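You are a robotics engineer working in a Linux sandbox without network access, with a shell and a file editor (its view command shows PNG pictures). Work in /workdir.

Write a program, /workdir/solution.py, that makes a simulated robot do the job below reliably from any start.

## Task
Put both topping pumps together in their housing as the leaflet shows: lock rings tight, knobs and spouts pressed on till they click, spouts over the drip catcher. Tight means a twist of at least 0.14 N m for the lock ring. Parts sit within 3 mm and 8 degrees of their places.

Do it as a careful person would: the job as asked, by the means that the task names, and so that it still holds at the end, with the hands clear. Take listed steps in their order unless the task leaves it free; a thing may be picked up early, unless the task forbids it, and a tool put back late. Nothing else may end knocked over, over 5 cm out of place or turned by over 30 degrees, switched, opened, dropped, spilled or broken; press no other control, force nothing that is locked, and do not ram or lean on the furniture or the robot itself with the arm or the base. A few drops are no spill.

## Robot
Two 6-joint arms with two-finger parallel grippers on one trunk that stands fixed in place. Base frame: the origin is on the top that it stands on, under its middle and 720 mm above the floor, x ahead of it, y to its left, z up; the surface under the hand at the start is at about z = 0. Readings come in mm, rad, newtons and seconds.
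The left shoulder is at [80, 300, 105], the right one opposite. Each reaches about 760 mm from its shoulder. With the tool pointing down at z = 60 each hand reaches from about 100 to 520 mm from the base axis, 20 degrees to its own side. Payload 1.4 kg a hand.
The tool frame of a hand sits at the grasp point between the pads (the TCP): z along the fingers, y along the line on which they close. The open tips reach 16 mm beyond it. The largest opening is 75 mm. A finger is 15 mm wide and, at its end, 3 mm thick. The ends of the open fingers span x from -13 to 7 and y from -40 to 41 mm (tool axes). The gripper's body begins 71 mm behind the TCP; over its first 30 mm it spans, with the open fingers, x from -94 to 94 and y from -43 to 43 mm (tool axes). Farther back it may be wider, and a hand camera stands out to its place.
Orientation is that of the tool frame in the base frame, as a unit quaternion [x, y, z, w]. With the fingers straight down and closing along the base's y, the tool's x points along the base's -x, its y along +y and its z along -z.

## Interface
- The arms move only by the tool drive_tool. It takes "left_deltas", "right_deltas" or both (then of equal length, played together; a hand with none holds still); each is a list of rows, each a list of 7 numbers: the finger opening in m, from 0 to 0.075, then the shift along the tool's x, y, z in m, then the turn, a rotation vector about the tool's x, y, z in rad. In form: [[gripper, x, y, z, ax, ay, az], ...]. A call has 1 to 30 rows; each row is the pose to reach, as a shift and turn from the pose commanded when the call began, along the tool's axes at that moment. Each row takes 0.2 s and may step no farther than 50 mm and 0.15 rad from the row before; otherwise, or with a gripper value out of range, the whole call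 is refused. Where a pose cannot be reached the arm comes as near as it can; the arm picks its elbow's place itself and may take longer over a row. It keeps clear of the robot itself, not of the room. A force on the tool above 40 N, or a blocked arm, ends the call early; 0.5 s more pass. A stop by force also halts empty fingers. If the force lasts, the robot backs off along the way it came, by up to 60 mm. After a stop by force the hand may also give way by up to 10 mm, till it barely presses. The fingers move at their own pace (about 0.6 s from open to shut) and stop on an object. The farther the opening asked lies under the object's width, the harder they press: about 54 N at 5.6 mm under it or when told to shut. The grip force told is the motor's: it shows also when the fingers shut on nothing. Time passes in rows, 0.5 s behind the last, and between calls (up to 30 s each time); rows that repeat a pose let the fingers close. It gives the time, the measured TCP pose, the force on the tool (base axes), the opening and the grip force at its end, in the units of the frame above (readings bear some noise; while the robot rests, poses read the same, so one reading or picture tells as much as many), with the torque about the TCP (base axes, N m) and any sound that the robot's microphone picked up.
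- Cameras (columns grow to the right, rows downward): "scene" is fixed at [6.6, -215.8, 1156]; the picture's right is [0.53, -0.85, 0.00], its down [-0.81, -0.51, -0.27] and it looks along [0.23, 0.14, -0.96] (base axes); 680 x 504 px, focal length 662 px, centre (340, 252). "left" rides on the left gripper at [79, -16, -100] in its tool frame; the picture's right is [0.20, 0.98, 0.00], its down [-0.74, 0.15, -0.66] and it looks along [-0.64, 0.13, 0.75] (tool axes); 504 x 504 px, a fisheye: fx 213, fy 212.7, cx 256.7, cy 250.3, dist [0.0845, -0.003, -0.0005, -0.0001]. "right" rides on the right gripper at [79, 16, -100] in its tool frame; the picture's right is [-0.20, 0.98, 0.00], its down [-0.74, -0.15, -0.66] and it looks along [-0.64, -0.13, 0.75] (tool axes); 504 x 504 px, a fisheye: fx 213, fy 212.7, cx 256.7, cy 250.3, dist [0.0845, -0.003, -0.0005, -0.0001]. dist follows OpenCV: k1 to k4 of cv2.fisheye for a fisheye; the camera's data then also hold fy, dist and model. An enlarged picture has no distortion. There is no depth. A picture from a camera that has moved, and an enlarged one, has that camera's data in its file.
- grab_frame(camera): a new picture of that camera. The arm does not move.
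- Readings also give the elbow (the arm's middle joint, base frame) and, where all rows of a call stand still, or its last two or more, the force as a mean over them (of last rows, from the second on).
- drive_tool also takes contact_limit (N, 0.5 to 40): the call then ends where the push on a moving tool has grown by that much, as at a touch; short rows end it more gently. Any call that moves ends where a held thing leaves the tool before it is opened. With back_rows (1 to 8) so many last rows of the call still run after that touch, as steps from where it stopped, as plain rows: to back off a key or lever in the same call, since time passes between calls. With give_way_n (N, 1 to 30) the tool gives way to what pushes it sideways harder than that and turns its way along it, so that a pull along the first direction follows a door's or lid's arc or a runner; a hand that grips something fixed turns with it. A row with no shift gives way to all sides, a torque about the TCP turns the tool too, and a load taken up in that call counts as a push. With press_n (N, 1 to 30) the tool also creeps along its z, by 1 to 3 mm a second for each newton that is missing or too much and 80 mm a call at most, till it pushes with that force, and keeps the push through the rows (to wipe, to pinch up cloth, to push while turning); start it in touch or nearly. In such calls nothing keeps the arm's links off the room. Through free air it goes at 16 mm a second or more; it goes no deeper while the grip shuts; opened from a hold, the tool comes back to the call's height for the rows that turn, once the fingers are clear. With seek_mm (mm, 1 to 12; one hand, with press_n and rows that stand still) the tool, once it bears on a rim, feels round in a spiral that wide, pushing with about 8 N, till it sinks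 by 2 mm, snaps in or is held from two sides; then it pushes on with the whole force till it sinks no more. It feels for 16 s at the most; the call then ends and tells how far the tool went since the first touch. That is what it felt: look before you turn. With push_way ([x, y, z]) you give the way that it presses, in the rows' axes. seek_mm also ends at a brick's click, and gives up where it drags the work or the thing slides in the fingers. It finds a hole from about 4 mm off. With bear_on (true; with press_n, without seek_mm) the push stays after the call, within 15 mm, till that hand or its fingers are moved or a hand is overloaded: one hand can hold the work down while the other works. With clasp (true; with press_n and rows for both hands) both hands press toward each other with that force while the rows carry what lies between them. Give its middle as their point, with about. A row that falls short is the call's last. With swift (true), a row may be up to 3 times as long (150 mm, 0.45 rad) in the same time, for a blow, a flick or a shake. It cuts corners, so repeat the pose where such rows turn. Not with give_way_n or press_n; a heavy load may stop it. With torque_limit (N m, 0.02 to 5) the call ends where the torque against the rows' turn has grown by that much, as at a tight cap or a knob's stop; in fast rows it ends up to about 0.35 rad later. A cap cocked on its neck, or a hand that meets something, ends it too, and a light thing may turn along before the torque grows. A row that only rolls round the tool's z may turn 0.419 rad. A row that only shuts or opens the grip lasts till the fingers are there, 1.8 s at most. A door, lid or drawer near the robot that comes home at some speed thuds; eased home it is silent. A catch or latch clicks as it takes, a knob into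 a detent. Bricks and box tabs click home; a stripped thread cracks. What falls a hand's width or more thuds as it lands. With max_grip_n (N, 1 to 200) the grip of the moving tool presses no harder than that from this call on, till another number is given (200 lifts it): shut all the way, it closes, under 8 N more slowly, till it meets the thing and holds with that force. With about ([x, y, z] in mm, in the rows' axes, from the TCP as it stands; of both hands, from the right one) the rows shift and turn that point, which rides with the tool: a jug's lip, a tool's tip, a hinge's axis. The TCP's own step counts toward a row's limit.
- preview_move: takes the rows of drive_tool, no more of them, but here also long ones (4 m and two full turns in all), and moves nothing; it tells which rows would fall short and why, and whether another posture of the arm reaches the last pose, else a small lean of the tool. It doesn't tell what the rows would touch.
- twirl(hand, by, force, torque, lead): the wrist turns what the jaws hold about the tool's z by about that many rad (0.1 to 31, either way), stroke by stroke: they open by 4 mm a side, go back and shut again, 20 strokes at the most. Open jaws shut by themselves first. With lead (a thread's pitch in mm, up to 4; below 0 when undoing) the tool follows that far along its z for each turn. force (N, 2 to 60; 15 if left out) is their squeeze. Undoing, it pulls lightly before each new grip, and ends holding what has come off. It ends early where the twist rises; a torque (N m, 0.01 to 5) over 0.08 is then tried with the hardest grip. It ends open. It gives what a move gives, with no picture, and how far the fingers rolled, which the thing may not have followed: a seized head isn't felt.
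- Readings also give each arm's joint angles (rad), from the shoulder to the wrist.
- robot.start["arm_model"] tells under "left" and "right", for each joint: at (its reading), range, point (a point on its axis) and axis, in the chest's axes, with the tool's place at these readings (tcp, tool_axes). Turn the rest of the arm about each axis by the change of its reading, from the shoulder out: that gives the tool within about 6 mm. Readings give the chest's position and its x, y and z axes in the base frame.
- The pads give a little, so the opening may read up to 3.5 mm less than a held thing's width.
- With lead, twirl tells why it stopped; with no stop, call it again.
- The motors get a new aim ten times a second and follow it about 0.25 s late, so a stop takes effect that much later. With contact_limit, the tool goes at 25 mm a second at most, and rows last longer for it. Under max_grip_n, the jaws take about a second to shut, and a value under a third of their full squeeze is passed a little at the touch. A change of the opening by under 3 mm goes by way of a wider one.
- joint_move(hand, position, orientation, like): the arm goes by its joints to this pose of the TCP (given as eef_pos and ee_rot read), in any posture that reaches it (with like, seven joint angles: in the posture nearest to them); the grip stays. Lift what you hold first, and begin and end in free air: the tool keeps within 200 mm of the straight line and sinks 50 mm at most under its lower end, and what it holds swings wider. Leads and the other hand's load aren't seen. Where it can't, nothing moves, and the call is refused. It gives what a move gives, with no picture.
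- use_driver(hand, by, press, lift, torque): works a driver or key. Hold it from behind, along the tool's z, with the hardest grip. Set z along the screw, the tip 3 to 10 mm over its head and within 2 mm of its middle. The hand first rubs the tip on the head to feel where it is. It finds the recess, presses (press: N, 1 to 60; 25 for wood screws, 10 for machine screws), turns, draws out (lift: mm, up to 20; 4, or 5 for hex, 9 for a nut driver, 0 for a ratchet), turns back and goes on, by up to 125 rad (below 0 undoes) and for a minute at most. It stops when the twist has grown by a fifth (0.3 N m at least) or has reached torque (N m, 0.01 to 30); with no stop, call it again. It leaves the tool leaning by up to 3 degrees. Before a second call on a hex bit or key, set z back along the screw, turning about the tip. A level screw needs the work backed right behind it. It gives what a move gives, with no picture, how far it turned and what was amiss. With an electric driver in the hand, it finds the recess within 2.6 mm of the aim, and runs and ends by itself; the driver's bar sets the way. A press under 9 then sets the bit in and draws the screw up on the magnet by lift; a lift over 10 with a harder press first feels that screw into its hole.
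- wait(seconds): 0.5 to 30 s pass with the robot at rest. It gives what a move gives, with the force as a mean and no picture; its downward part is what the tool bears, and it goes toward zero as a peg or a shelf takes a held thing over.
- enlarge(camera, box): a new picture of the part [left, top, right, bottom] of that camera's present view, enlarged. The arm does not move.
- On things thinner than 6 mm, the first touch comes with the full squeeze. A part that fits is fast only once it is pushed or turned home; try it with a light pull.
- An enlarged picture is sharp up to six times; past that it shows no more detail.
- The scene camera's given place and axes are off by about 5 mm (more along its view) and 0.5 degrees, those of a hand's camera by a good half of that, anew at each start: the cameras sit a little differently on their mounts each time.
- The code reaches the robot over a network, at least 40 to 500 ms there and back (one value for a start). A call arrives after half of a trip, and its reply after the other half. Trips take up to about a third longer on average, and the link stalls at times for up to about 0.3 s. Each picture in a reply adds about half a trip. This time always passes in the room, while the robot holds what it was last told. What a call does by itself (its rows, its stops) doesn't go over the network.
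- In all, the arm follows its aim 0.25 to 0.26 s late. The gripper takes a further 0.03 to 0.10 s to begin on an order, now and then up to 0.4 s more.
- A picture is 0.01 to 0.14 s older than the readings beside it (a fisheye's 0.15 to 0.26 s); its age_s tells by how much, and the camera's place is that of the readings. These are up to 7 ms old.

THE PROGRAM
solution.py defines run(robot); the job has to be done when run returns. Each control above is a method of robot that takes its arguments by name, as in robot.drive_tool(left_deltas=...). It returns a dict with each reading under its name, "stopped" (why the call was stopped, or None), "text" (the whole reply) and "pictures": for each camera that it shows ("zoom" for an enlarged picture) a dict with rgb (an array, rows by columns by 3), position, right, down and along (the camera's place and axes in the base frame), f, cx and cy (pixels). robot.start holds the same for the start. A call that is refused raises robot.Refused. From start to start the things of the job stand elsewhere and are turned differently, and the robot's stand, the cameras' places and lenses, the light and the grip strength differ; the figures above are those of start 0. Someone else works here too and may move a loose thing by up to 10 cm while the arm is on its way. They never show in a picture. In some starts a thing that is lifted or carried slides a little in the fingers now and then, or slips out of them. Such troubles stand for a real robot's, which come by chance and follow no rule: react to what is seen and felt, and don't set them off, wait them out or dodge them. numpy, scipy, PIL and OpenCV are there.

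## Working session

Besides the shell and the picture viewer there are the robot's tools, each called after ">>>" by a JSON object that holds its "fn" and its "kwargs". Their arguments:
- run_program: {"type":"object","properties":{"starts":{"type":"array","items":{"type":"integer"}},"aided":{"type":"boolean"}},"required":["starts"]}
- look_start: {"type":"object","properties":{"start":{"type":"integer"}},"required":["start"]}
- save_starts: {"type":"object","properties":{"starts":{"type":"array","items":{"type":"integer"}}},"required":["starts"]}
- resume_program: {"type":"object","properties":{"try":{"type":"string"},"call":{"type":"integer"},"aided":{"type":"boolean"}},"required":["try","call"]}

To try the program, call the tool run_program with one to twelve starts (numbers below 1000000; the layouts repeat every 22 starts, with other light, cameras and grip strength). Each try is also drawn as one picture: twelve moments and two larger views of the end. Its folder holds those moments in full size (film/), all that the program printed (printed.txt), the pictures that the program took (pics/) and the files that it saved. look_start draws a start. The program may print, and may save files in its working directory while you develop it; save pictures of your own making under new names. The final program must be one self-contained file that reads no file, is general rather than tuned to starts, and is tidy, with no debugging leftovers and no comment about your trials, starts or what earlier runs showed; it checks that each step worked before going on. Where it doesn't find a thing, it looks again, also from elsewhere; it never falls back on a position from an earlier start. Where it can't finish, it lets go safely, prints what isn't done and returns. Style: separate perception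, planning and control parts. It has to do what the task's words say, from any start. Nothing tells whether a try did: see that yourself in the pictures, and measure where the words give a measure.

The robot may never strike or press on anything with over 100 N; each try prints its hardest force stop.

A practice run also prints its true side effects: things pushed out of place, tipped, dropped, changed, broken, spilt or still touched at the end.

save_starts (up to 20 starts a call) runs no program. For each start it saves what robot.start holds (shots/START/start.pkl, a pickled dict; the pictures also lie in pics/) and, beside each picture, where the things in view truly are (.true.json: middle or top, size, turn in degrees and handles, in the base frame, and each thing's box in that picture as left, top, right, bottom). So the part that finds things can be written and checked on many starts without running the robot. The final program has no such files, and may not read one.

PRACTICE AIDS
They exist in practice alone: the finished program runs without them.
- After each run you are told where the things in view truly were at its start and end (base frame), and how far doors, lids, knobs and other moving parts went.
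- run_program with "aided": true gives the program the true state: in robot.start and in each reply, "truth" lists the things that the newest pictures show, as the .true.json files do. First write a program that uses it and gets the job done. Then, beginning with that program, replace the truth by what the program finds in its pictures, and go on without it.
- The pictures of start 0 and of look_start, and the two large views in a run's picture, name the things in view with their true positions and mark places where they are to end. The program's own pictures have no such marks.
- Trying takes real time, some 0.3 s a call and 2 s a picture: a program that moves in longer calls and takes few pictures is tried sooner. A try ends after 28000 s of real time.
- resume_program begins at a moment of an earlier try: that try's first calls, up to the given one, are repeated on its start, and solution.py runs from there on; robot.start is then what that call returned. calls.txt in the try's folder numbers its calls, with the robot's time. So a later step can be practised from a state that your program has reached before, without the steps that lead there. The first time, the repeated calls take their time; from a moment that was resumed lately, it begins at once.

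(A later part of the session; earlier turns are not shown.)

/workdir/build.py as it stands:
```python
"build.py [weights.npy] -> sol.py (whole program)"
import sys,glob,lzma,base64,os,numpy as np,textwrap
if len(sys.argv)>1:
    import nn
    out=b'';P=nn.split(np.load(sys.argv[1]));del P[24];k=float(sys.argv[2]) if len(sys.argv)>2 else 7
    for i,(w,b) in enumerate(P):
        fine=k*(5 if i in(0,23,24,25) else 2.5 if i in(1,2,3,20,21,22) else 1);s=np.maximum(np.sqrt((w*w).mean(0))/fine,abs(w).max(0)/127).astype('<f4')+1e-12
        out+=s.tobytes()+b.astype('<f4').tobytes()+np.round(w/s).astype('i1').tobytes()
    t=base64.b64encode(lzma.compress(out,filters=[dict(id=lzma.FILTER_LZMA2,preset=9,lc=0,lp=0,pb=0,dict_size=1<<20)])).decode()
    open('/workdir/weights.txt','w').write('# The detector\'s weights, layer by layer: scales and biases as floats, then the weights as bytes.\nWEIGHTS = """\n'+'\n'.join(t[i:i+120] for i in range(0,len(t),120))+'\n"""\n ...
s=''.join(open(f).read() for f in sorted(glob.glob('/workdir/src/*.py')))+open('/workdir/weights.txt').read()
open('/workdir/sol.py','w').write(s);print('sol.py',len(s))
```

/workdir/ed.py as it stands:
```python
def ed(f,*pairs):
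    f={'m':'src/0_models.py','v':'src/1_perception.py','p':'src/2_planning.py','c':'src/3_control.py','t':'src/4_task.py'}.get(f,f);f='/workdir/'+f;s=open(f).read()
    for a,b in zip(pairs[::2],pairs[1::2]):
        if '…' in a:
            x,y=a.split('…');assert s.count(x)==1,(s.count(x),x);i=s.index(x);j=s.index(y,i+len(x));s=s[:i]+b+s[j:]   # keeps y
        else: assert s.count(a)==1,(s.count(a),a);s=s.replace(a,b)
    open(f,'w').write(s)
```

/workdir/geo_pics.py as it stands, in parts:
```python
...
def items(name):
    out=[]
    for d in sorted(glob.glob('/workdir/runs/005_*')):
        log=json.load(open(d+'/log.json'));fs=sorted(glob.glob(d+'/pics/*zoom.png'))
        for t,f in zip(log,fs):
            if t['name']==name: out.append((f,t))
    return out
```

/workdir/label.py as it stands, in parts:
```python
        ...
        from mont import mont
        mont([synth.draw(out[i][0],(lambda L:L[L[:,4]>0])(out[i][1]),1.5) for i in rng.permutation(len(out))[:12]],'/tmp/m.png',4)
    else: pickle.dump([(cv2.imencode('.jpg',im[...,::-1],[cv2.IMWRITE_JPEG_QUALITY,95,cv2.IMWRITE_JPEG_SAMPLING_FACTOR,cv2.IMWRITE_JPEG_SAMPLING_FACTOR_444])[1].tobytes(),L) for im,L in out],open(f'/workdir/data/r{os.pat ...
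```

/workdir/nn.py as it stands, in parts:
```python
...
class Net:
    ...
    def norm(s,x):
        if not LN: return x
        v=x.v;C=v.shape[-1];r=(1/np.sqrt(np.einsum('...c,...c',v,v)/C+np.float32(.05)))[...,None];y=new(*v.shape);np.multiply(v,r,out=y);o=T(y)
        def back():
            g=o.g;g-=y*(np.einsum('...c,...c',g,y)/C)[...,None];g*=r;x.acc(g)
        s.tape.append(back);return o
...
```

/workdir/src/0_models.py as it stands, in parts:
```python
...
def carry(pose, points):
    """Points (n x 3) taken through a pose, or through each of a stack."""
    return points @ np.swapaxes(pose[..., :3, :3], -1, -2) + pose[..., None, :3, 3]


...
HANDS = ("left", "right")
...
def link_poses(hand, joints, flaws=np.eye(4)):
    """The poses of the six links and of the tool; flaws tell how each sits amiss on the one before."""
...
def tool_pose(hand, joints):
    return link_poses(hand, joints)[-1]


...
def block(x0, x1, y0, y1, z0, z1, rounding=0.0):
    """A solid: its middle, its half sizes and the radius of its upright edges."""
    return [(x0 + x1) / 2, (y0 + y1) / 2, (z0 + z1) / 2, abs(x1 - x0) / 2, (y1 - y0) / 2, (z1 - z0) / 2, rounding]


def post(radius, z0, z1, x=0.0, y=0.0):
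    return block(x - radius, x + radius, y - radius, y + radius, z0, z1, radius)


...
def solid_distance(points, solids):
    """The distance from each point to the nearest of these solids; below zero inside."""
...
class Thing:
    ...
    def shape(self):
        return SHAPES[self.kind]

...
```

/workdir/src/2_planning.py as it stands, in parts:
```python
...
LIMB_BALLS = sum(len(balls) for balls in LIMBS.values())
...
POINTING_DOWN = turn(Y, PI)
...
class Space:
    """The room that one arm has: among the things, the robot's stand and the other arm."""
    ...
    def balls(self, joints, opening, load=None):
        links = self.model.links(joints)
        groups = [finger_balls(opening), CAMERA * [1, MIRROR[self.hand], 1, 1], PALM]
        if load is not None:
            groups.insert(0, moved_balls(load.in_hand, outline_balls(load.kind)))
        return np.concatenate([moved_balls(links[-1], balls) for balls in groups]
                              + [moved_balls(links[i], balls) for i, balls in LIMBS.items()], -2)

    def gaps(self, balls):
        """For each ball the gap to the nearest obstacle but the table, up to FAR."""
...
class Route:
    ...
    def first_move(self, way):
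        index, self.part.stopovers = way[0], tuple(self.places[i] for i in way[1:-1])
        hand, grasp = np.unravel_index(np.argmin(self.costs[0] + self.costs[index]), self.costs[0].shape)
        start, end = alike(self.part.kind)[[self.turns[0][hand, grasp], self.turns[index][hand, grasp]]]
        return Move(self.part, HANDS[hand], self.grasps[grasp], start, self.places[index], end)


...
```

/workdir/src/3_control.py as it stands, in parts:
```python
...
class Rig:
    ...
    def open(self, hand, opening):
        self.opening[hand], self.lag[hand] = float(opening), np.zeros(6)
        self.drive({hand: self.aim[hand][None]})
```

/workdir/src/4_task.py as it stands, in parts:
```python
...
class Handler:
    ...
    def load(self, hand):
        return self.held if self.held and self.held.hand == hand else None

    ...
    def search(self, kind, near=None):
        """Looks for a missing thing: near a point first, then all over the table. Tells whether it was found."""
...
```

```bash
cd /workdir; cat > t_g3.py <<'E'
from sol import *
import pickle,re,collections
S=pickle.load(open('guard_all.pkl','rb'))
class M:
    def __init__(s,h): s.h=h
    def links(s,j): return link_poses(s.h,j)
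class Wd: cameras={h:M(h) for h in HANDS};things=[]
sp={h:Space(Wd,h) for h in HANDS}
rows=[];why=collections.Counter()
for h,J,w,t in S:
    m=re.search(r'row (\d+): ([^;]*);',t)
    if not m: rows.append((h,J[-1],w,0));continue
    i=int(m.group(1))-1;why[m.group(2),i<8]+=1
    if 'body' in m.group(2):
        rows.append((h,J[i],w,1))
        if i>0: rows.append((h,J[i-1],w,2))
print(why)
pickle.dump(rows,open('guard_rows.pkl','wb'))
names=['mast','right base','left base']
for lab in (1,2,0):
    out=[]
    for h,q,w,l in rows:
        if l!=lab: continue
        B=sp[h].balls(q,float(w))[:-2]
        g=np.array([solid_distance(B[:,:3],s)-B[:,3] for _,s in sp[h].bodies])
        b,i=np.unravel_index(g.argmin(),g.shape)
        own=(b==1)==(h=='right')
        out.append((0 if b==0 else 1 if own else 2,i,g.min(),(B[:,2]-B[:,3]).min()))
    out=np.array(out)
    for b in range(3):
        o=out[out[:,0]==b]
        if len(o): print(lab,['mast','own','other'][b],len(o),np.percentile(o[:,2],[0,5,25,50,75,95,100]).round(0),'floor',np.percentile(o[:,3],[0,5,50]).round())
E
python3 t_g3.py
```

```text
Counter({("the arm would meet the robot's body", False): 325, ('joint 4 at its end (1 is at the shoulder)', True): 76, ('joint 6 at its end (1 is at the shoulder)', True): 29, ('joint 6 at its end (1 is at the shoulder)', False): 21, ('joint 4 at its end (1 is at the shoulder)', False): 15, ('the arm would meet the other arm', True): 15, ('the arm would meet the other arm', False): 13, ("the arm can't take that pose from this posture", True): 7, ('joint 4, 6 at its end (1 is at the shoulder)', True): 4, ('the arm is stretched', True): 2, ('joint 1 at its end (1 is at the shoulder)', False): 2, ('joint 4, 6 at its end (1 is at the shoulder)', False): 1, ("the arm can't take that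 pose from this posture", False): 1})
1 mast 23 [-15. -14.  -3.  11.  18.  32.  33.] floor [-17.  -2.  28.]
1 own 271 [-13.  -8.   6.  16.  27.  42.  50.] floor [-29.  -7.  32.]
1 other 31 [-22. -14.  -0.  11.  24.  35.  45.] floor [ 4.  8. 39.]
2 mast 24 [-12. -11.   1.  14.  25.  38.  39.] floor [-19. -10.  33.]
2 own 268 [-9. -4. 10. 20. 32. 46. 56.] floor [-30.  -3.  37.]
2 other 33 [-25. -14.  -2.   8.  22.  36.  45.] floor [13. 18. 46.]
0 mast 672 [-15.  -4.  17.  35.  50.  67.  76.] floor [-32.  -6.  34.]
0 own 2068 [-14.   3.  29.  53.  67.  76.  76.] floor [-50. -10.  37.]
0 other 175 [-14.  -6.  10.  32.  47.  57.  68.] floor [-21.  -6.  26.]
```

```bash
cd /workdir; cat > t_g4.py <<'E'
from sol import *
import pickle
import matplotlib
E
python3 t_g4.py 2>&1 | tail -1
cat > t_g4.py <<'E'
from sol import *
import pickle
rows=pickle.load(open('guard_rows.pkl','rb'))
class M:
    def __init__(s,h): s.h=h
    def links(s,j): return link_poses(s.h,j)
class Wd: cameras={h:M(h) for h in HANDS};things=[]
sp={h:Space(Wd,h) for h in HANDS}
img=np.full((900,1500,3),255,np.uint8)
pts={'tcp':(0,0,0),'palm':(-44,0,-85),'wrist':(-44,0,-166),'cam':(86,0,-108),'mid':(-22,0,-40)}
for k,(n,p) in enumerate(pts.items()):
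  cv2.putText(img,n,(k*300+10,20),0,.6,(0,0,0))
  for lab,c in ((0,(200,200,200)),(1,(0,0,255))):
    for h,q,w,l in rows:
        if l!=lab: continue
        P=carry(tool_pose(h,q),np.array([p],float))[0]
        for j,ctr in enumerate(([60,-300*MIRROR[h]],[60,300*MIRROR[h]],[0,0])):
            T=tool_pose(h,q)[:2,3]
            if np.argmin([norm(T-c2) for c2 in ([60,-300*MIRROR[h]],[60,300*MIRROR[h]],[0,0])])!=j: continue
            r=norm(P[:2]-ctr)
            cv2.circle(img,(int(k*300+r),int(j*300+290-P[2])),1 if lab==0 else 2,c,-1)
for k in range(5):
    for j in range(3): cv2.rectangle(img,(k*300,j*300+190),(k*300+100,j*300+290),(0,160,0))
cv2.imwrite('/tmp/m.png',img)
E
python3 t_g4.py
```

```text
ModuleNotFoundError: No module named 'matplotlib'
```

View /tmp/m.png

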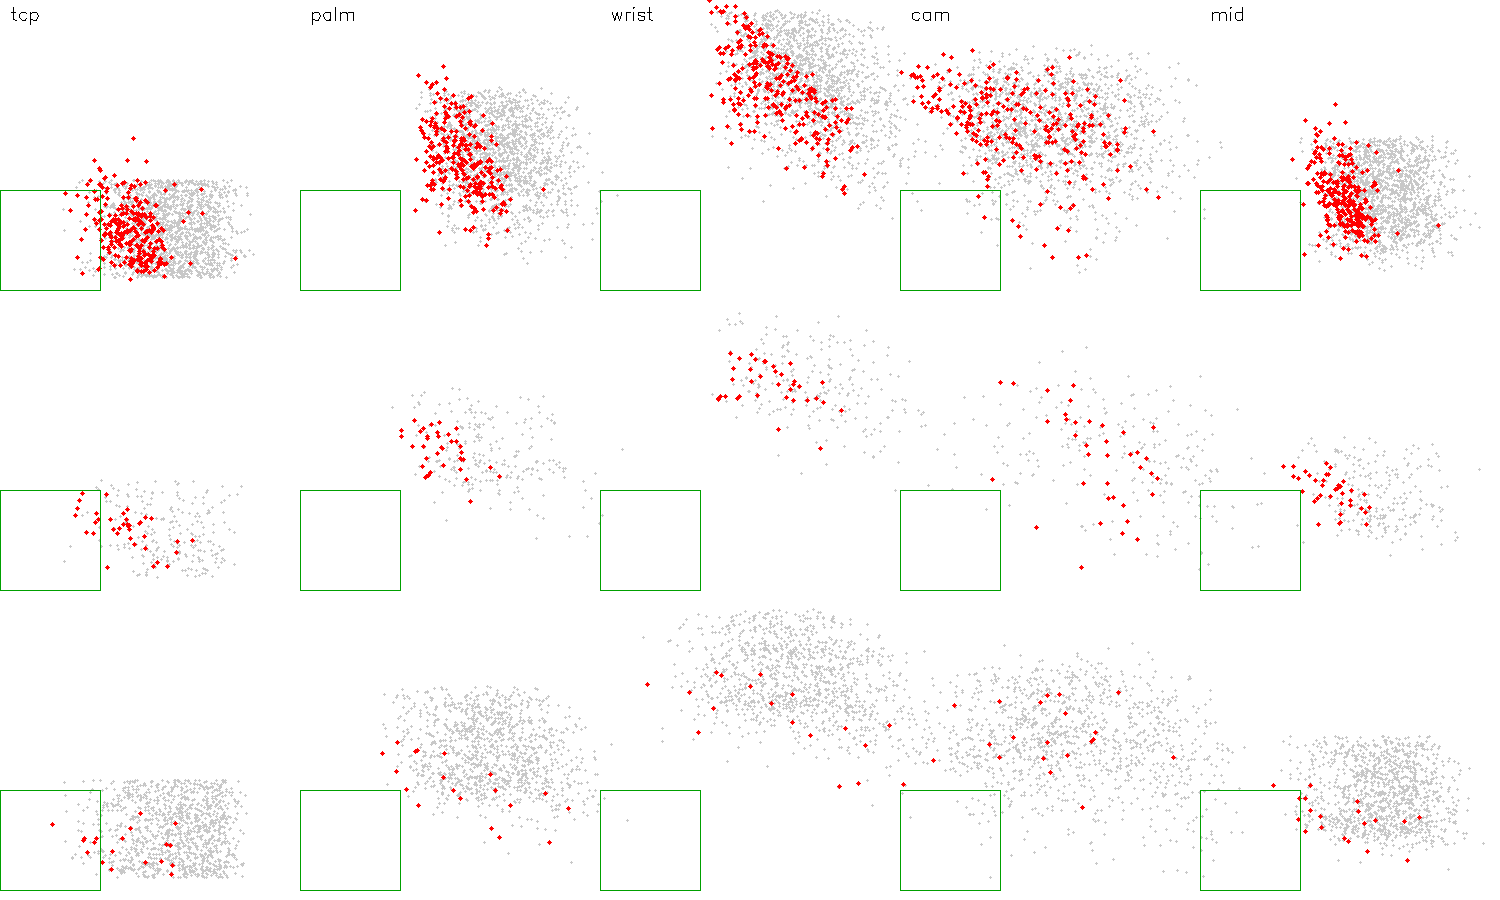

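```bash
cd /workdir; cat > t_g5.py <<'E'
from sol import *
import pickle,sys
from scipy.optimize import least_squares
rows=pickle.load(open('guard_rows.pkl','rb'))
T=np.array([tool_pose(h,q) for h,q,w,l in rows]);L=np.array([r[3] for r in rows]);Wd=np.array([r[2] for r in rows]);side=np.array([MIRROR[r[0]] for r in rows])
img=np.full((1000,1500,3),255,np.uint8)
for k,p in enumerate([(0,0,0),(-22,0,-40),(-44,0,-85)]):
    P=carry(T,np.array([p],float))[:,0]
    for lab,c in ((0,(200,200,200)),(1,(0,0,255))):
        for x,y,z in P[L==lab]: cv2.circle(img,(int(k*500+150+x),int(500-y)),1 if lab==0 else 2,c,-1)
    for y in (-300,300): cv2.circle(img,(k*500+210,500-y),50,(0,160,0))
    cv2.circle(img,(k*500+150,500),50,(0,160,0))
cv2.imwrite('/tmp/m.png',img)
print([(w,(L[Wd==w]==1).mean()) for w in (30,75)])
E
python3 t_g5.py
```

```text
[(30, np.float64(0.09229898074745187)), (75, np.float64(0.09005002779321845))]
```

View /tmp/m.png

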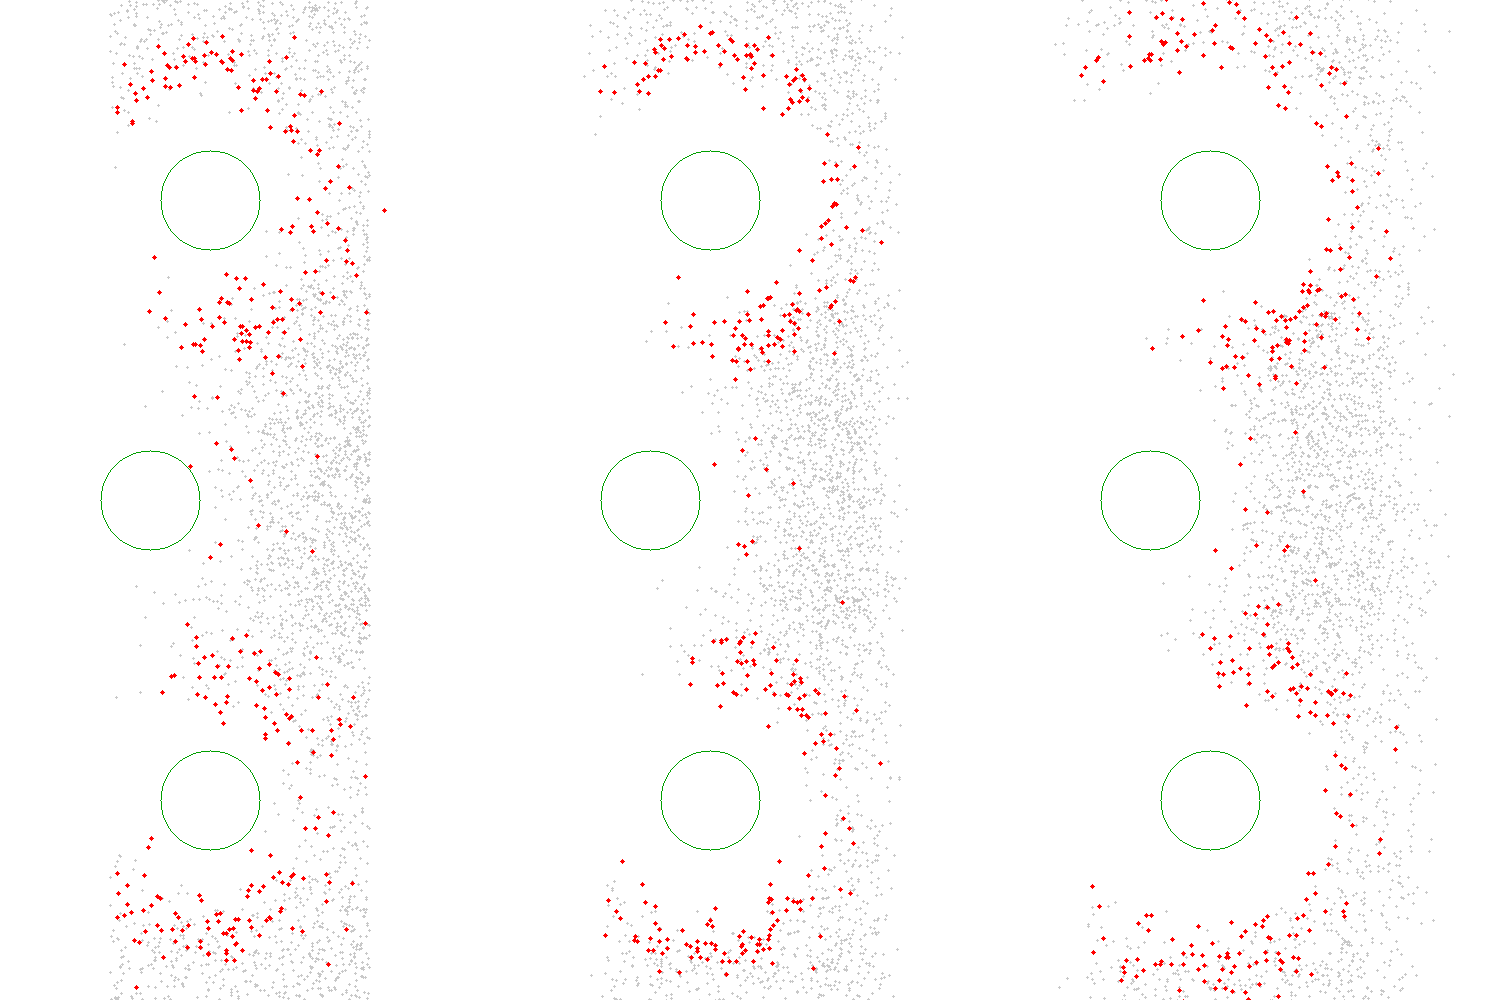

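```bash
cd /workdir; cat > t_g6.py <<'E'
from sol import *
import pickle,sys
from scipy.optimize import least_squares
rows=pickle.load(open('guard_rows.pkl','rb'))
class M:
    def __init__(s,h): s.h=h
    def links(s,j): return link_poses(s.h,j)
class Wd: cameras={h:M(h) for h in HANDS};things=[]
sp={h:Space(Wd,h) for h in HANDS}
L=np.array([r[3] for r in rows])
for op in (75.,40.,0.):
  B=np.array([sp[h].balls(q,op)[:-6] for h,q,w,l in rows])
  nf=len(FINGER)*2
  grp=np.r_[np.tile((FINGER[:,2]<-20)*1,2),[2]*4,[3]*13,[4]*3,[5]*(B.shape[1]-nf-20)]
  def gap(p,full=False):
    P=B[...,:3].reshape(-1,3).copy();Q=P.copy();Q[:,1]=abs(Q[:,1])-300
    base=np.array([block(60-p[0],60+p[0],-p[1],p[1],-50,20,20),block(60-p[2],60+p[2],-p[3],p[3],0,45,20),post(p[4],0,p[5],60,0),post(p[6],60,p[7],60+p[8],0)])
    mast=np.array([post(p[9],0,105),post(p[10],105,250,x=-12),post(p[11],250,700,x=-35)])
    g=np.minimum(solid_distance(Q,base),solid_distance(P,mast)).reshape(B.shape[:2])-B[...,3]-np.r_[p[12:]][grp]
    return g if full else g.min(1)
  p0=np.array([40,100,45,80,50,70,50,140,0,48,28,36,20,20,20,20,20,20.])
  def res(p):
    g=gap(p);return np.r_[np.where(L==1,(g+.5).clip(0)*2,(g-.5).clip(None,0)),(p-p0)*.05]
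  r=least_squares(res,p0,loss='soft_l1',diff_step=1e-2,max_nfev=25)
  g=gap(r.x);print(op,r.cost.round(),r.x.round())
  print('  blocked',np.percentile(g[L==1],[0,5,50,90,95,99,100]).round(),'free',np.percentile(g[L!=1],[0,.2,1,3,10]).round())
  G=gap(r.x,True);print('  who',np.bincount(grp[G[L==1].argmin(1)]))
E
python3 t_g6.py
```

```text
75.0 2043.0 [  13.   90.   23.   91. -351.   70.   39.  150.    0.   19.  -51.   36.
   20.   20.   11.    7. -127. -168.]
  blocked [-34. -12.  -3.   4.  13.  25.  39.] free [-25. -16.  -7.  -4.   3.]
  who [157 108  60]
40.0 3074.0 [ 26.  95.  35. 105.  37.  70.  48. 161.  -0.  26.  -5. -17.  16.  19.
  -2.  25.  10. -20.]
  blocked [-38. -17.  -2.   7.  14.  25.  34.] free [-33. -24. -13.  -6.   3.]
  who [149  70  49  57]
0.0 4613.0 [ 26. 116.  35.  92.  17.  69.  37. 151.   0.   7.  -3.  22.  30.  10.
  10.  41. -88. -28.]
  blocked [-34. -23.  -2.  11.  15.  27.  40.] free [-37. -27. -19. -10.   1.]
  who [153   0  51 121]
```

```bash
cd /workdir; cat > t_g6.py <<'E'
from sol import *
import pickle,sys
from scipy.optimize import least_squares
rows=pickle.load(open('guard_rows.pkl','rb'))
class M:
    def __init__(s,h): s.h=h
    def links(s,j): return link_poses(s.h,j)
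class Wd: cameras={h:M(h) for h in HANDS};things=[]
sp={h:Space(Wd,h) for h in HANDS}
L=np.array([r[3] for r in rows])
np.set_printoptions(linewidth=200,suppress=True)
for op in (75.,None):
  B=np.array([sp[h].balls(q,op or float(w))[:-6] for h,q,w,l in rows])
  nf=len(FINGER)*2
  grp=np.r_[np.tile((FINGER[:,2]<-20)*1,2),[2]*4,[3]*13,[4]*3,[5]*(B.shape[1]-nf-20)]
  def gap(p,full=False):
    P=B[...,:3].reshape(-1,3).copy();Q=P.copy();Q[:,1]=abs(Q[:,1])-300
    base=np.array([block(60-p[0],60+p[0],-p[1],p[1],-50,p[2],p[3]),post(p[4],0,p[5],60+p[6],0)])
    mast=np.array([post(p[7],0,105),post(p[8],105,250,x=-12),post(p[9],250,700,x=-35)])
    g=np.minimum(solid_distance(Q,base),solid_distance(P,mast)).reshape(B.shape[:2])-B[...,3]-np.r_[p[10:]][grp]
    return g if full else g.min(1)
  p0=np.array([36,100,30,5,45,140,0,30,10,20,12,12,12,12,12,12.])
  def res(p):
    g=gap(p);return np.r_[np.where(L==1,(g+.5).clip(0)*2,(g-.5).clip(None,0)),(p-p0)*.2]
  r=least_squares(res,p0,loss='soft_l1',max_nfev=40,jac=lambda p:np.array([(res(p+e*.5)-res(p-e*.5)) for e in np.eye(len(p))]).T)
  g=gap(r.x);print(op,r.cost.round(),r.x.round())
  print('  blocked',np.percentile(g[L==1],[0,5,50,90,95,99,100]).round(),'free',np.percentile(g[L!=1],[0,.2,1,3,10]).round())
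  G=gap(r.x,True);print('  who',np.bincount(grp[G[L==1].argmin(1)]))
  if op:
    for i in np.flatnonzero((L==1)&(g>9)):
        h,q,w,l=rows[i];k=G[i].argmin();print('   ',h,q.round(2),g[i].round(),k,grp[k],B[i,k].round(),tool_pose(h,q)[:3,3].round())
    for i in np.flatnonzero((L!=1)&(g<-12)):
        h,q,w,l=rows[i];k=G[i].argmin();print('  F',h,q.round(2),g[i].round(),k,grp[k],B[i,k].round(),tool_pose(h,q)[:3,3].round())
E
python3 t_g6.py
```

```text
75.0 2039.0 [ 26.  93.  44.  26.  37. 150.   4.  20.   3.  33.  19.  19.  11.  10.   5.  -9.]
  blocked [-31. -11.  -3.   4.  13.  28.  39.] free [-23. -17.  -8.  -4.   3.]
  who [156 110  58   0   0   1]
    left [ 2.32 -0.33  2.47  0.94 -0.02 -0.84] 32.0 13 1 [-22. 391.  54.   8.] [-25. 435.  31.]
    left [-0.44 -0.68  2.31  1.33 -0.07  0.15] 15.0 42 2 [ 61. 307. 202.  26.] [161. 273. 112.]
    left [-1.36 -0.43  2.57  0.35  0.14 -0.16] 9.0 36 1 [ 50.  35. 101.  12.] [85. 42. 47.]
    left [-0.44 -0.47  2.28  1.34 -0.09  0.01] 22.0 42 2 [ 75. 282. 208.  26.] [163. 269. 102.]
    right [ 0.64 -0.44  2.3   1.38  0.15  0.06] 23.0 42 2 [  65. -276.  210.   26.] [ 147. -263.   98.]
    left [-1.47  0.43  1.86  1.11 -0.34  0.68] 10.0 41 1 [65. -6. 38. 16.] [167.  44.  24.]
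    left [-0.27 -0.42  2.33  1.36 -0.4   0.18] 15.0 40 1 [149. 282. 135.  16.] [168. 346. 105.]
    left [ 0.62 -0.67  2.28  1.46 -0.39 -0.22] 16.0 37 1 [132. 349. 148.  12.] [ 92. 389. 129.]
    left [ 1.81 -0.18  2.25  1.44  0.56  0.37] 13.0 1 0 [ 86. 404.  73.   2.] [109. 412. 107.]
    right [ 0.75 -0.27  2.33  1.34 -0.63 -0.16] 12.0 22 0 [  78. -188.   69.    2.] [  68. -166.  103.]
    right [-0.9   0.34  2.32  1.28 -0.45 -0.38] 10.0 42 2 [ 110. -370.  157.   26.] [ 156. -329.   33.]
    right [ 1.12 -0.02  2.28  1.46  0.24 -1.81] 19.0 20 1 [  99. -215.  135.   16.] [ 189. -219.   65.]
    left [-1.3   0.36  1.7   1.1   0.21  1.88] 39.0 41 1 [ 93.   4. 117.  16.] [163. -51.  45.]
    left [-0.86 -0.35  2.44  1.3  -0.71  0.18] 13.0 40 1 [143. 267. 115.  16.] [200. 313. 105.]
    right [ 0.01 -0.47  2.26  1.43 -0.04 -0.11] 29.0 13 1 [ 146. -255.  137.    8.] [ 151. -297.  110.]
    right [ 1.24 -0.39  2.27  1.41  0.21 -0.02] 19.0 1 0 [  88. -220.   84.    2.] [ 124. -223.  105.]
    right [-1.63  0.19  2.31  1.16 -0.68 -0.42] 10.0 42 2 [  62. -385.  143.   26.] [ 143. -429.   38.]
    left [-1.17  0.48  1.76  1.36  0.35 -0.5 ] 15.0 22 0 [51. 23. 44.  2.] [82. 50. 51.]
    left [-1.01  0.01  2.39  0.67  0.67 -0.61] 10.0 22 0 [46. 23. 50.  2.] [67. 57. 38.]
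    left [-1.31 -0.64  2.32  1.34 -0.52  0.04] 18.0 42 2 [ 78. 306. 205.  26.] [165. 228. 129.]
    right [-1.33 -0.59  2.27  1.42 -0.3  -0.13] 27.0 37 1 [  71. -396.  144.   12.] [ 123. -377.  121.]
    right [-1.94 -0.53  2.24  1.47 -0.74 -0.37] 39.0 42 2 [  74. -311.  225.   26.] [ 121. -419.  152.]
    right [ 0.94 -0.45  2.33  1.33  0.1   0.07] 11.0 1 0 [  95. -210.   72.    2.] [ 128. -230.   90.]
    right [-1.84 -0.45  2.29  1.4   0.3   0.15] 16.0 1 0 [  26. -384.   80.    2.] [  -6. -376.  105.]
  F left [ 0.68 -0.53  2.35  1.01 -0.24  0.02] -16.0 42 2 [104. 335. 164.  26.] [166. 438.  95.]
  F left [-1.55  0.5   1.69 -0.06 -0.37  0.25] -23.0 38 1 [  66. -250.  141.   16.] [ 145. -247.   87.]
  F right [ 1.34  0.3   2.25  1.42 -0.48 -1.03] -13.0 22 0 [  54. -199.    4.    2.] [  39. -199.   43.]
  F right [ 0.94 -0.5   2.38  1.05  0.13  0.11] -17.0 42 2 [  70. -246.  160.   26.] [ 164. -186.   77.]
  F left [-1.47  0.82  0.86  1.21 -0.12 -0.56] -13.0 41 1 [ 113. -266.  155.   16.] [ 108. -186.   74.]
  F left [-0.29 -0.46  2.4   1.18  0.29  0.67] -12.0 42 2 [114. 334. 158.  26.] [170. 245.  66.]
  F right [-0.83 -0.62  2.36  1.06 -0.38 -0.36] -21.0 42 2 [  87. -338.  164.   26.] [ 203. -385.  105.]
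  F right [ 1.44  0.83  0.92  1.17 -0.17 -0.04] -19.0 20 1 [ 64. 246. 142.  16.] [ 97. 175.  59.]
  F right [1.33 0.46 1.71 0.99 0.   0.64] -12.0 42 2 [ 37. -10. 121.  26.] [114.  29.  12.]
  F right [ 0.11  0.13  2.47  1.14 -0.18  0.58] -13.0 22 0 [  97. -269.   13.    2.] [ 126. -239.   15.]
  F right [ 0.54  0.22  2.39  1.21  0.07 -0.45] -14.0 1 0 [ 100. -275.   21.    2.] [ 139. -288.   21.]
  F right [ 0.29  0.18  2.41  1.24  0.06 -0.87] -17.0 1 0 [ 104. -311.   32.    2.] [ 143. -321.   23.]
  F right [1.35 0.6  1.54 1.47 0.3  0.98] -18.0 42 2 [ 30.  -4. 121.  26.] [135. -34.  35.]
  F left [-1.54  0.86  0.93  1.31  0.    1.04] -17.0 20 1 [  67. -244.  105.   16.] [ 112. -159.   43.]
  F left [-1.48 -0.19  2.33  0.42  0.01  1.42] -12.0 41 1 [ 36.  23. 108.  16.] [132. -31.  78.]
  F right [ 0.41  0.36  2.31  1.37  0.02 -1.12] -12.0 0 0 [ 110. -302.   45.    2.] [ 147. -309.   27.]
  F right [-0.99  0.49  2.19  1.39  0.42  0.33] -22.0 1 0 [  82. -380.   15.    2.] [  67. -411.   39.]
None 3295.0 [ 32. 107.  48.  19.  47. 160.  -1.  22.   9.  37.  12.  -2.  -1.  29.   1. -13.]
  blocked [-34. -16.  -3.   9.  13.  27.  37.] free [-29. -21. -12.  -6.   2.]
  who [169   0  52 103   0   1]
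```

```bash
cd /workdir; cat > /tmp/e.py <<'E'
from ed import ed
ed('p','STAND = np.array(…POINTING_DOWN =','''# The stand and the arms' feet, with the berth that the robot insists on.
STAND = np.array([post(53, 0, 35), post(48, 35, 105), post(28, 105, 250, x=-12), post(44, 250, 700, x=-35)]
                 + [solid for y in (-300, 300) for solid in (block(14, 106, y - 113, y + 113, 0, 60, 40),
                                                             post(57, 0, 160, 65, y))])
''','((0, 4), (4, 7), (7, 10))','((0, 4), (4, 6), (6, 8))','route.move_to(np.argmin(costs))','route.first_move([np.argmin(costs)])')
E
cp /tmp/e.py e.py; python3 e.py; python3 build.py ema.npy; cat > t_g7.py <<'E'
from sol import *
import pickle
rows=pickle.load(open('guard_rows.pkl','rb'))
class M:
    def __init__(s,h): s.h=h
    def links(s,j): return link_poses(s.h,j)
class Wd: cameras={h:M(h) for h in HANDS};things=[]
sp={h:Space(Wd,h) for h in HANDS}
L=np.array([r[3] for r in rows]);G=[]
for h,q,w,l in rows:
    B=sp[h].balls(q,75.);g=sp[h].gaps(B[:-2]).min()
    hand,limbs=B[:-LIMB_BALLS],B[-8:]
    d=norm(hand[:,None,:3]-limbs[:,:3],axis=-1)-hand[:,3:]-limbs[:,3]
    G.append((g,d.min(),*np.unravel_index(d.argmin(),d.shape),d[:,4:].min()))
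G=np.array(G)
print('blocked',np.percentile(G[L==1,0],[5,50,80,90,95]).round(),'free',np.percentile(G[L!=1,0],[.2,1,3,10]).round())
print(G[(L==1)&(G[:,0]>5)].round().astype(int).tolist())
print(np.percentile(G[L!=1,1],[0,.2,1,3,10]).round(),np.percentile(G[L!=1,4],[0,.2,1,3,10]).round())
E
python3 t_g7.py
```

```text
sol.py 490082
blocked [-16.  -6.  -2.   2.   9.] free [-21. -14.  -9.  -2.]
[[28, 88, 57, 7, 88], [16, -22, 42, 7, -22], [22, -17, 42, 7, -17], [22, -20, 42, 6, -20], [5, 67, 55, 7, 67], [13, -17, 42, 6, -17], [13, -21, 42, 6, -21], [10, -22, 42, 6, -22], [7, -21, 42, 6, -21], [7, -14, 42, 6, -14], [19, 25, 20, 7, 25], [31, 91, 61, 0, 195], [12, -13, 42, 6, -13], [27, -23, 42, 6, -23], [20, -23, 42, 6, -23], [6, 78, 61, 0, 105], [19, -18, 42, 7, -18], [27, -20, 42, 6, -20], [39, -20, 42, 6, -20], [10, -22, 42, 7, -22], [17, -19, 42, 6, -19]]
[-22. -20. -16.  -6.  16.] [-22. -20. -16.  -6.  16.]
```

```bash
cd /workdir; cat src/1_perception.py | cut -c1-200 | sed -n 1,330p
```

```text
# ======================================================================================================
# PERCEPTION
# ======================================================================================================

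class Detector:
    """A U-shaped network that finds the marks in a picture that is free of local stretch."""

    LAYERS = [(3, 12, 16), (3, 64, 32), (3, 32, 48), (1, 192, 64), (3, 64, 32), (3, 32, 64), (1, 256, 64),
              (3, 64, 48), (3, 48, 64), (1, 256, 48), (3, 48, 32), (3, 32, 48), (1, 48, 256), (3, 64, 48),
              (3, 48, 64), (1, 64, 256), (3, 64, 32), (3, 32, 64), (3, 64, 32), (3, 32, 64), (1, 64, 192),
              (3, 48, 32), (3, 32, 48), (1, 48, 96), (1, 96, len(MARKS)), (1, 96, 4 * len(MARKS))]

    def __init__(self):
        data, at, self.layers = lzma.decompress(base64.b64decode(WEIGHTS)), 0, []
        for size, inputs, outputs in self.LAYERS:
            count = size * size * inputs * outputs
            scale, bias = np.frombuffer(data, "<f4", 2 * outputs, at).reshape(2, -1)
            weights = np.frombuffer(data, "i1", count, at + 8 * outputs).reshape(-1, outputs)
            self.layers.append((size, weights * scale, bias))
            at += 8 * outputs + count

    def features(self, rgb):
        layers = iter(self.layers)

        def linear(x):
            size, weights, bias = next(layers)
            h, w = x.shape[:2]
            if size == 3:
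                padded = np.pad(x, ((1, 1), (1, 1), (0, 0)))
                x = np.lib.stride_tricks.sliding_window_view(padded, (3, 3, x.shape[2]))
            return (x.reshape(h * w, -1) @ weights + bias).reshape(h, w, -1)

        def layer(x):
            return np.maximum(linear(x), 0)

        def refine(x):
            return x + linear(layer(x / np.sqrt((x * x).mean(2, keepdims=True) + 0.05)))

        def fold(x):
            h, w = x.shape[0] // 2, x.shape[1] // 2
            return x.reshape(h, 2, w, -1).swapaxes(1, 2).reshape(h, w, -1)

        def unfold(x):
            h, w = x.shape[:2]
            return x.reshape(h, w, 2, -1).swapaxes(1, 2).reshape(2 * h, 2 * w, -1)

        fine = layer(layer(fold(layer(fold((np.sqrt(rgb.astype("f4") / 255 + 0.03) - 0.7) * 4)))))
        middle = refine(linear(fold(fine)))
        coarse = refine(linear(fold(middle)))
        coarse = refine(coarse + unfold(linear(refine(linear(fold(coarse))))))
        middle = refine(refine(middle + unfold(linear(coarse))))
        fine = fine + unfold(linear(middle))
        features = layer(fine + linear(layer(fine)))
        return features, linear(features)

    def find(self, rgb):
        """For each mark seen: its number, pixel, pixel error, mm per pixel and likelihood."""
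        features, heat = self.features(np.pad(rgb, ((0, -rgb.shape[0] % 32), (0, -rgb.shape[1] % 32), (0, 0)), "edge"))
        heat = 1 / (1 + np.exp(-heat.clip(-30, 30)))
        mass = heat[1:, 1:] + heat[1:, :-1] + heat[:-1, 1:] + heat[:-1, :-1]
        row, column, mark = np.nonzero((mass > 0.2) & (mass == cv2.dilate(mass, np.ones((3, 3)))))
        rows, columns = row[:, None] + [0, 0, 1, 1], column[:, None] + [0, 1, 0, 1]
        _, weights, bias = self.layers[-1]
        out = (features[rows, columns] @ weights + bias).reshape(-1, 4, len(MARKS), 4)[np.arange(len(mark)), :, mark]
        out[..., :2] += np.stack([columns, rows], -1)
        total = mass[row, column, mark]
        out = (out * heat[rows, columns, mark[:, None], None]).sum(1) / total[:, None]
        return mark, out[:, :2] * 4 + 1.5, 0.05 + np.exp(out[:, 2]), np.exp(out[:, 3]), np.minimum(total, 1)


SIGHTING = np.dtype([("mark", int), ("view", int), ("origin", float, 3), ("ray", float, 3), ("blur", float),
                     ("range", float), ("trust", float)])


def camera_pose(picture):
    axes = np.array([picture["right"], picture["down"], picture["along"]]).T
    return rigid(Rotation.from_matrix(axes).as_matrix(), picture["position"])


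def lens_radius(picture, angle):
    """How far from the picture's centre, in focal lengths, a ray at this angle to the axis lands."""
    if picture.get("model") == "fisheye":
        return angle * (1 + sum(k * angle ** (2 * i + 2) for i, k in enumerate(picture["dist"])))
    return np.tan(np.minimum(angle, 1.5))


def lens(picture):
    return np.array([picture["f"], picture.get("fy", picture["f"])]), np.array([picture["cx"], picture["cy"]]) - 0.5


def pixels_of(picture, points):
    focal, centre = lens(picture)
    angle = np.arctan2(norm(points[..., :2], axis=-1), points[..., Z])
    return centre + focal * unit(points[..., :2]) * lens_radius(picture, angle)[..., None]


def rays_of(picture, pixels):
    focal, centre = lens(picture)
    plane, angles = (pixels - centre) / focal, np.linspace(0, 1.5, 1500)
    angle = np.interp(norm(plane, axis=-1), lens_radius(picture, angles), angles)[..., None]
    return np.concatenate([unit(plane) * np.sin(angle), np.cos(angle)], -1)


def in_picture(picture, points, border=0):
    pixels = pixels_of(picture, points)
    inside = (pixels > border) & (pixels < np.array(picture["rgb"].shape[1::-1]) - 1 - border)
    return inside.all(-1) & (unit(points)[..., Z] > 0.45 + border / 250)


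def unstretched(picture):
    """The picture as a stereographic fisheye would show it, so that a ball is round everywhere."""
    if picture.get("model") == "fisheye":
        return picture
    height, width = picture["rgb"].shape[:2]
    out = dict(picture, model="fisheye", dist=[1 / 12, 1 / 120])
    outline = pixels_of(out, rays_of(picture, np.mgrid[0:width:9j, 0:height:9j].reshape(2, -1).T))
    out["cx"], out["cy"] = [picture["cx"], picture["cy"]] - outline.min(0)
    grid = np.stack(np.meshgrid(*[np.arange(int(n)) for n in np.ptp(outline, axis=0)]), -1)
    out["rgb"] = cv2.remap(picture["rgb"], pixels_of(picture, rays_of(out, grid)).astype("f4"), None,
                           cv2.INTER_CUBIC, borderMode=cv2.BORDER_REPLICATE)
    return out


class View:
    """One picture: its marks as rays, and where the camera stood."""

    def __init__(self, number, camera, picture, detector, joints, opening):
        self.number, self.camera, self.picture = number, camera, picture
        self.joints, self.opening = joints, opening
        self.given = self.pose = camera_pose(picture)
        self.own = np.zeros(6)   # what the calibration leaves unexplained, in standard deviations
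        self.matches = {}        # thing -> (its marks, their sightings)
        round_picture = unstretched(picture)
        mark, pixel, error, scale, trust = detector.find(round_picture["rgb"])
        seen = np.zeros(len(mark), SIGHTING)
        seen["mark"], seen["view"], seen["trust"], seen["ray"] = mark, number, trust, rays_of(round_picture, pixel)
        pixel_angle = (1 + seen["ray"][:, Z]) / 2 / picture["f"]
        seen["blur"], seen["range"] = 1.6 * error * pixel_angle / np.sqrt(trust), scale / pixel_angle
        self.seen = seen[in_picture(picture, seen["ray"], 4)]

    def sightings(self, of=None):
        """In base axes: the marks that no thing accounts for, and those of the given one."""
        free = np.ones(len(self.seen), bool)
        for thing, (_, sightings) in self.matches.items():
            free[sightings] = thing is of
        return placed(self.seen[free], self.pose)

    def covers(self, point):
        return in_picture(self.picture, carry(inv(self.pose), point[None]), 15)[0]


def placed(sightings, pose):
    sightings = sightings.copy()
    sightings["origin"], sightings["ray"] = carry(pose, sightings["origin"]), sightings["ray"] @ pose[:3, :3].T
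    return sightings


def agreement(points, sightings, slack):
    """From 0 to 1: how well each point lies on its sighting's ray, at the distance that its size suggests."""
    offset = points - sightings["origin"]
    along = np.maximum((offset * sightings["ray"]).sum(-1), 1)
    aside = ((offset ** 2).sum(-1) - along ** 2) / (slack ** 2 + (2 * sightings["blur"] * along) ** 2)
    return np.exp(-0.5 * aside - 0.5 * (np.log(along / sightings["range"]) / 0.3) ** 4)


def lever(offsets):
    """How points at these offsets move under a small step of their frame (n x 3 x 6)."""
    return np.concatenate([np.broadcast_to(np.eye(3), (len(offsets), 3, 3)), np.cross(offsets[:, None], np.eye(3))], -1)


def ray_errors(points, sightings, slack=0.0):
    """The matrices that weigh a point's distance from its ray, less for strays, and those distances."""
    offset, ray = points - sightings["origin"], sightings["ray"]
    spread = np.sqrt((sightings["blur"] * norm(offset, axis=1)) ** 2 + 0.25 ** 2 + slack ** 2)
    weigh = (np.eye(3) - ray[:, :, None] * ray[:, None]) / spread[:, None, None]
    weigh /= np.sqrt(1 + ((weigh @ offset[..., None]) ** 2).sum(1, keepdims=True) / 5)
    return weigh, (weigh @ offset[..., None])[..., 0]


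def best_pairs(points, marks, sightings, slack):
    """Points and sightings that are each other's best match, and how well they agree."""
    if not len(sightings) or not len(points):
        return np.zeros(0, int), np.zeros(0, int), np.zeros(0)
    table = agreement(points[:, None], sightings, slack) * (marks[:, None] == sightings["mark"])
    i, j = np.nonzero((table > 0.05) & (table == table.max(0)) & (table == table.max(1, keepdims=True)))
    return i, j, table[i, j]


def fit_pose(shape, pose, sightings, prior, slacks=(8, 8, 5, 3, 2, 1.5, 1.5)):
    """Fits a thing to sightings, with prior(pose) giving further equations. Gives the pose and its support."""
    sightings = sightings[np.isin(sightings["mark"], shape.mark_ids)]
    by_view = [sightings[sightings["view"] == view] for view in np.unique(sightings["view"])]
    support = 0.0
    for slack in slacks:
        points, (rows, values), support = carry(pose, shape.marks), prior(pose), 0.0
        for seen in by_view:
            i, j, agree = best_pairs(points, shape.mark_ids, seen, slack)
            weigh, error = ray_errors(points[i], seen[j], (slack - 1.5) / 3)
            rows = np.vstack([rows, (weigh @ lever(points[i] - pose[:3, 3])).reshape(-1, 6)])
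            values = np.r_[values, -error.ravel()]
            support += agree @ seen["trust"][j]
        pose = nudged(pose, np.linalg.solve(rows.T @ rows + np.diag([1e-3] * 3 + [2] * 3), rows.T @ values))
    return pose, support


def near_to(expected, spread):
    """The prior that a pose lies within the given spreads of the expected one."""
    return lambda pose: (np.diag(1 / np.array(spread)), step_between(pose, expected) / spread)


def gripped(tool, in_hand):
    """The prior of a held part: it sits in the fingers as before, unless it is clearly seen to have slid."""
    def prior(pose):
        implied = pose @ inv(in_hand)
        error = to_step(inv(tool) @ implied)
        rows = np.kron(np.eye(2), tool[:3, :3].T) @ np.vstack([lever((implied - pose)[None, :3, 3])[0], np.eye(6)[3:]])
        spread = np.hypot([2, 1, 2, 0.015, 0.03, 0.02], error / 2)
        return rows / spread[:, None], -error / spread
    return prior


class SceneCamera:
    """How the fixed camera differs from its given place."""
    SPREAD = np.array([8, 8, 12, 0.012, 0.012, 0.012])

    def __init__(self):
        self.values = np.zeros(6)

    def pose(self, view, values, own):
        return view.given @ to_pose((values + 0.002 * own) * self.SPREAD)


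class HandCamera:
    """How an arm and its camera differ from their readings."""
    SPREAD = np.array([[0.02, 0.02, 0.02, 0.04, 0.04, 0.04],       # each joint's zero,
                       [0.01, 0.01, 0.01, 0.01, 0.01, 0.01],       # the error that grows with its angle,
                       [0.0, 0.1, 0.1, 0.1, 0.1, 0.1],             # and its sag;
                       [3, 3, 3, 0.007, 0.007, 0.007],             # the seats of the camera,
                       [5, 5, 4, 0.006, 0.006, 0.006]]             # of the shoulder,
                      + [[0.5] * 3 + [0.002] * 3] * 6)             # and of the other links and the tool
    PLAY = np.array([0.0015, 0.0015, 0.0015, 0.003, 0.003, 0.003])
    MIDDLE = np.array([0, 0.3, 1.5, 1.0, 0, 0])

    def __init__(self, hand, mount):
        self.hand, self.given_mount, self.values = hand, mount, np.zeros(self.SPREAD.size)

    def errors(self, values):
        return values.reshape(values.shape[:-1] + (-1, 6)) * self.SPREAD

    @property
    def mount(self):
        return self.given_mount @ to_pose(self.errors(self.values)[3])

    def links(self, joints, values=None, own=0):
        """Where the links and the tool truly are at these readings."""
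        errors = self.errors(self.values if values is None else values)
        zero, growth, sag = np.moveaxis(errors[..., :3, :], -2, 0)
        true = joints + zero + growth * (joints - self.MIDDLE) + sag * self.burden(joints) + own * self.PLAY
        flaws = to_pose(errors[..., 4:, :].reshape(-1, 6)).reshape(errors.shape[:-2] + (7, 4, 4))
        return link_poses(self.hand, true, flaws)

    @staticmethod
    def burden(joints):
        """The arm's own weight on each joint, to scale."""
        upper, fore, hand = np.moveaxis(np.cumsum(joints[..., 1:4], -1), -1, 0)
        wrist = np.sin(hand) * (0.5 + 0.5 * np.cos(joints[..., 4]))
        elbow = wrist + 3.5 * np.sin(fore - 0.24)
        return np.stack([0 * hand, (elbow + 6 * np.sin(upper)) / 80, elbow / 80, wrist / 10,
                         0.05 * np.cos(hand) * np.sin(joints[..., 4]), 0 * hand], -1)

    def pose(self, view, values, own):
        return self.links(view.joints, values, own)[-1] @ self.given_mount @ to_pose(self.errors(values)[..., 3, :])

    def fingertip_equations(self, view):
        """What the fingertips in a view tell about the camera's seat."""
        tips = np.outer([-1, 1], [0, view.opening / 2 + 1.2, 0]) + [0, 0, 16]
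        seen = placed(view.seen, self.mount)
        i, j, _ = best_pairs(tips, np.full(2, MARKS.index("fingertip")), seen, 3)
        weigh, error = ray_errors(tips[i], seen[j], 1)
        rows = np.zeros((3 * len(i),) + self.SPREAD.shape)
        slopes = -weigh @ lever(tips[i] - self.mount[:3, 3]) @ np.kron(np.eye(2), self.mount[:3, :3])
        rows[:, 3] = slopes.reshape(-1, 6) * self.SPREAD[3]
        return rows.reshape(-1, self.SPREAD.size), -error.ravel()

    def solve(self, tools):
        """The readings at which the tool truly has these poses."""
        joints = wanted = solve_joints(self.hand, tools)
        for _ in range(3):
            joints = joints + wanted - solve_joints(self.hand, self.links(joints)[-1])
        return joints


class Equations:
    """Normal equations in the steps of several unknowns, each known by a key."""

    def __init__(self, sizes):
        self.sizes, total = dict(sizes), sum(sizes.values())
        self.normal, self.pull = np.zeros((total, total)), np.zeros(total)

    def columns(self, keys):
        ends = dict(zip(self.sizes, np.cumsum(list(self.sizes.values()))))
        return np.concatenate([np.arange(ends[key] - self.sizes[key], ends[key]) for key in keys])

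    def extended(self, keys):
        """A copy with a further pose among its unknowns for each key."""
        other, n = Equations(self.sizes | dict.fromkeys(keys, 6)), len(self.pull)
        other.normal[:n, :n], other.pull[:n] = self.normal, self.pull
        return other

    def add(self, keys, rows, values):
        columns = self.columns(keys)
        self.normal[np.ix_(columns, columns)] += rows.T @ rows
        self.pull[columns] += rows.T @ values

    def eliminate(self, key):
        """Takes an unknown out, and keeps what it tells about the others."""
        gone, kept = self.columns([key]), self.columns([other for other in self.sizes if other is not key])
        tie = self.normal[np.ix_(gone, kept)]
        gain = np.linalg.solve(self.normal[np.ix_(gone, gone)] + 1e-4 * np.eye(6), tie).T
        self.normal, self.pull = self.normal[np.ix_(kept, kept)] - gain @ tie, self.pull[kept] - gain @ self.pull[gone]
        self.normal = (self.normal + self.normal.T) / 2
        del self.sizes[key]


class World:
    """All that the pictures have shown: where the things are, and where the cameras and hands truly were."""

    def __init__(self, mounts):
        self.detector = Detector()
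        self.cameras = {"scene": SceneCamera(), **{hand: HandCamera(hand, mounts[hand]) for hand in HANDS}}
```

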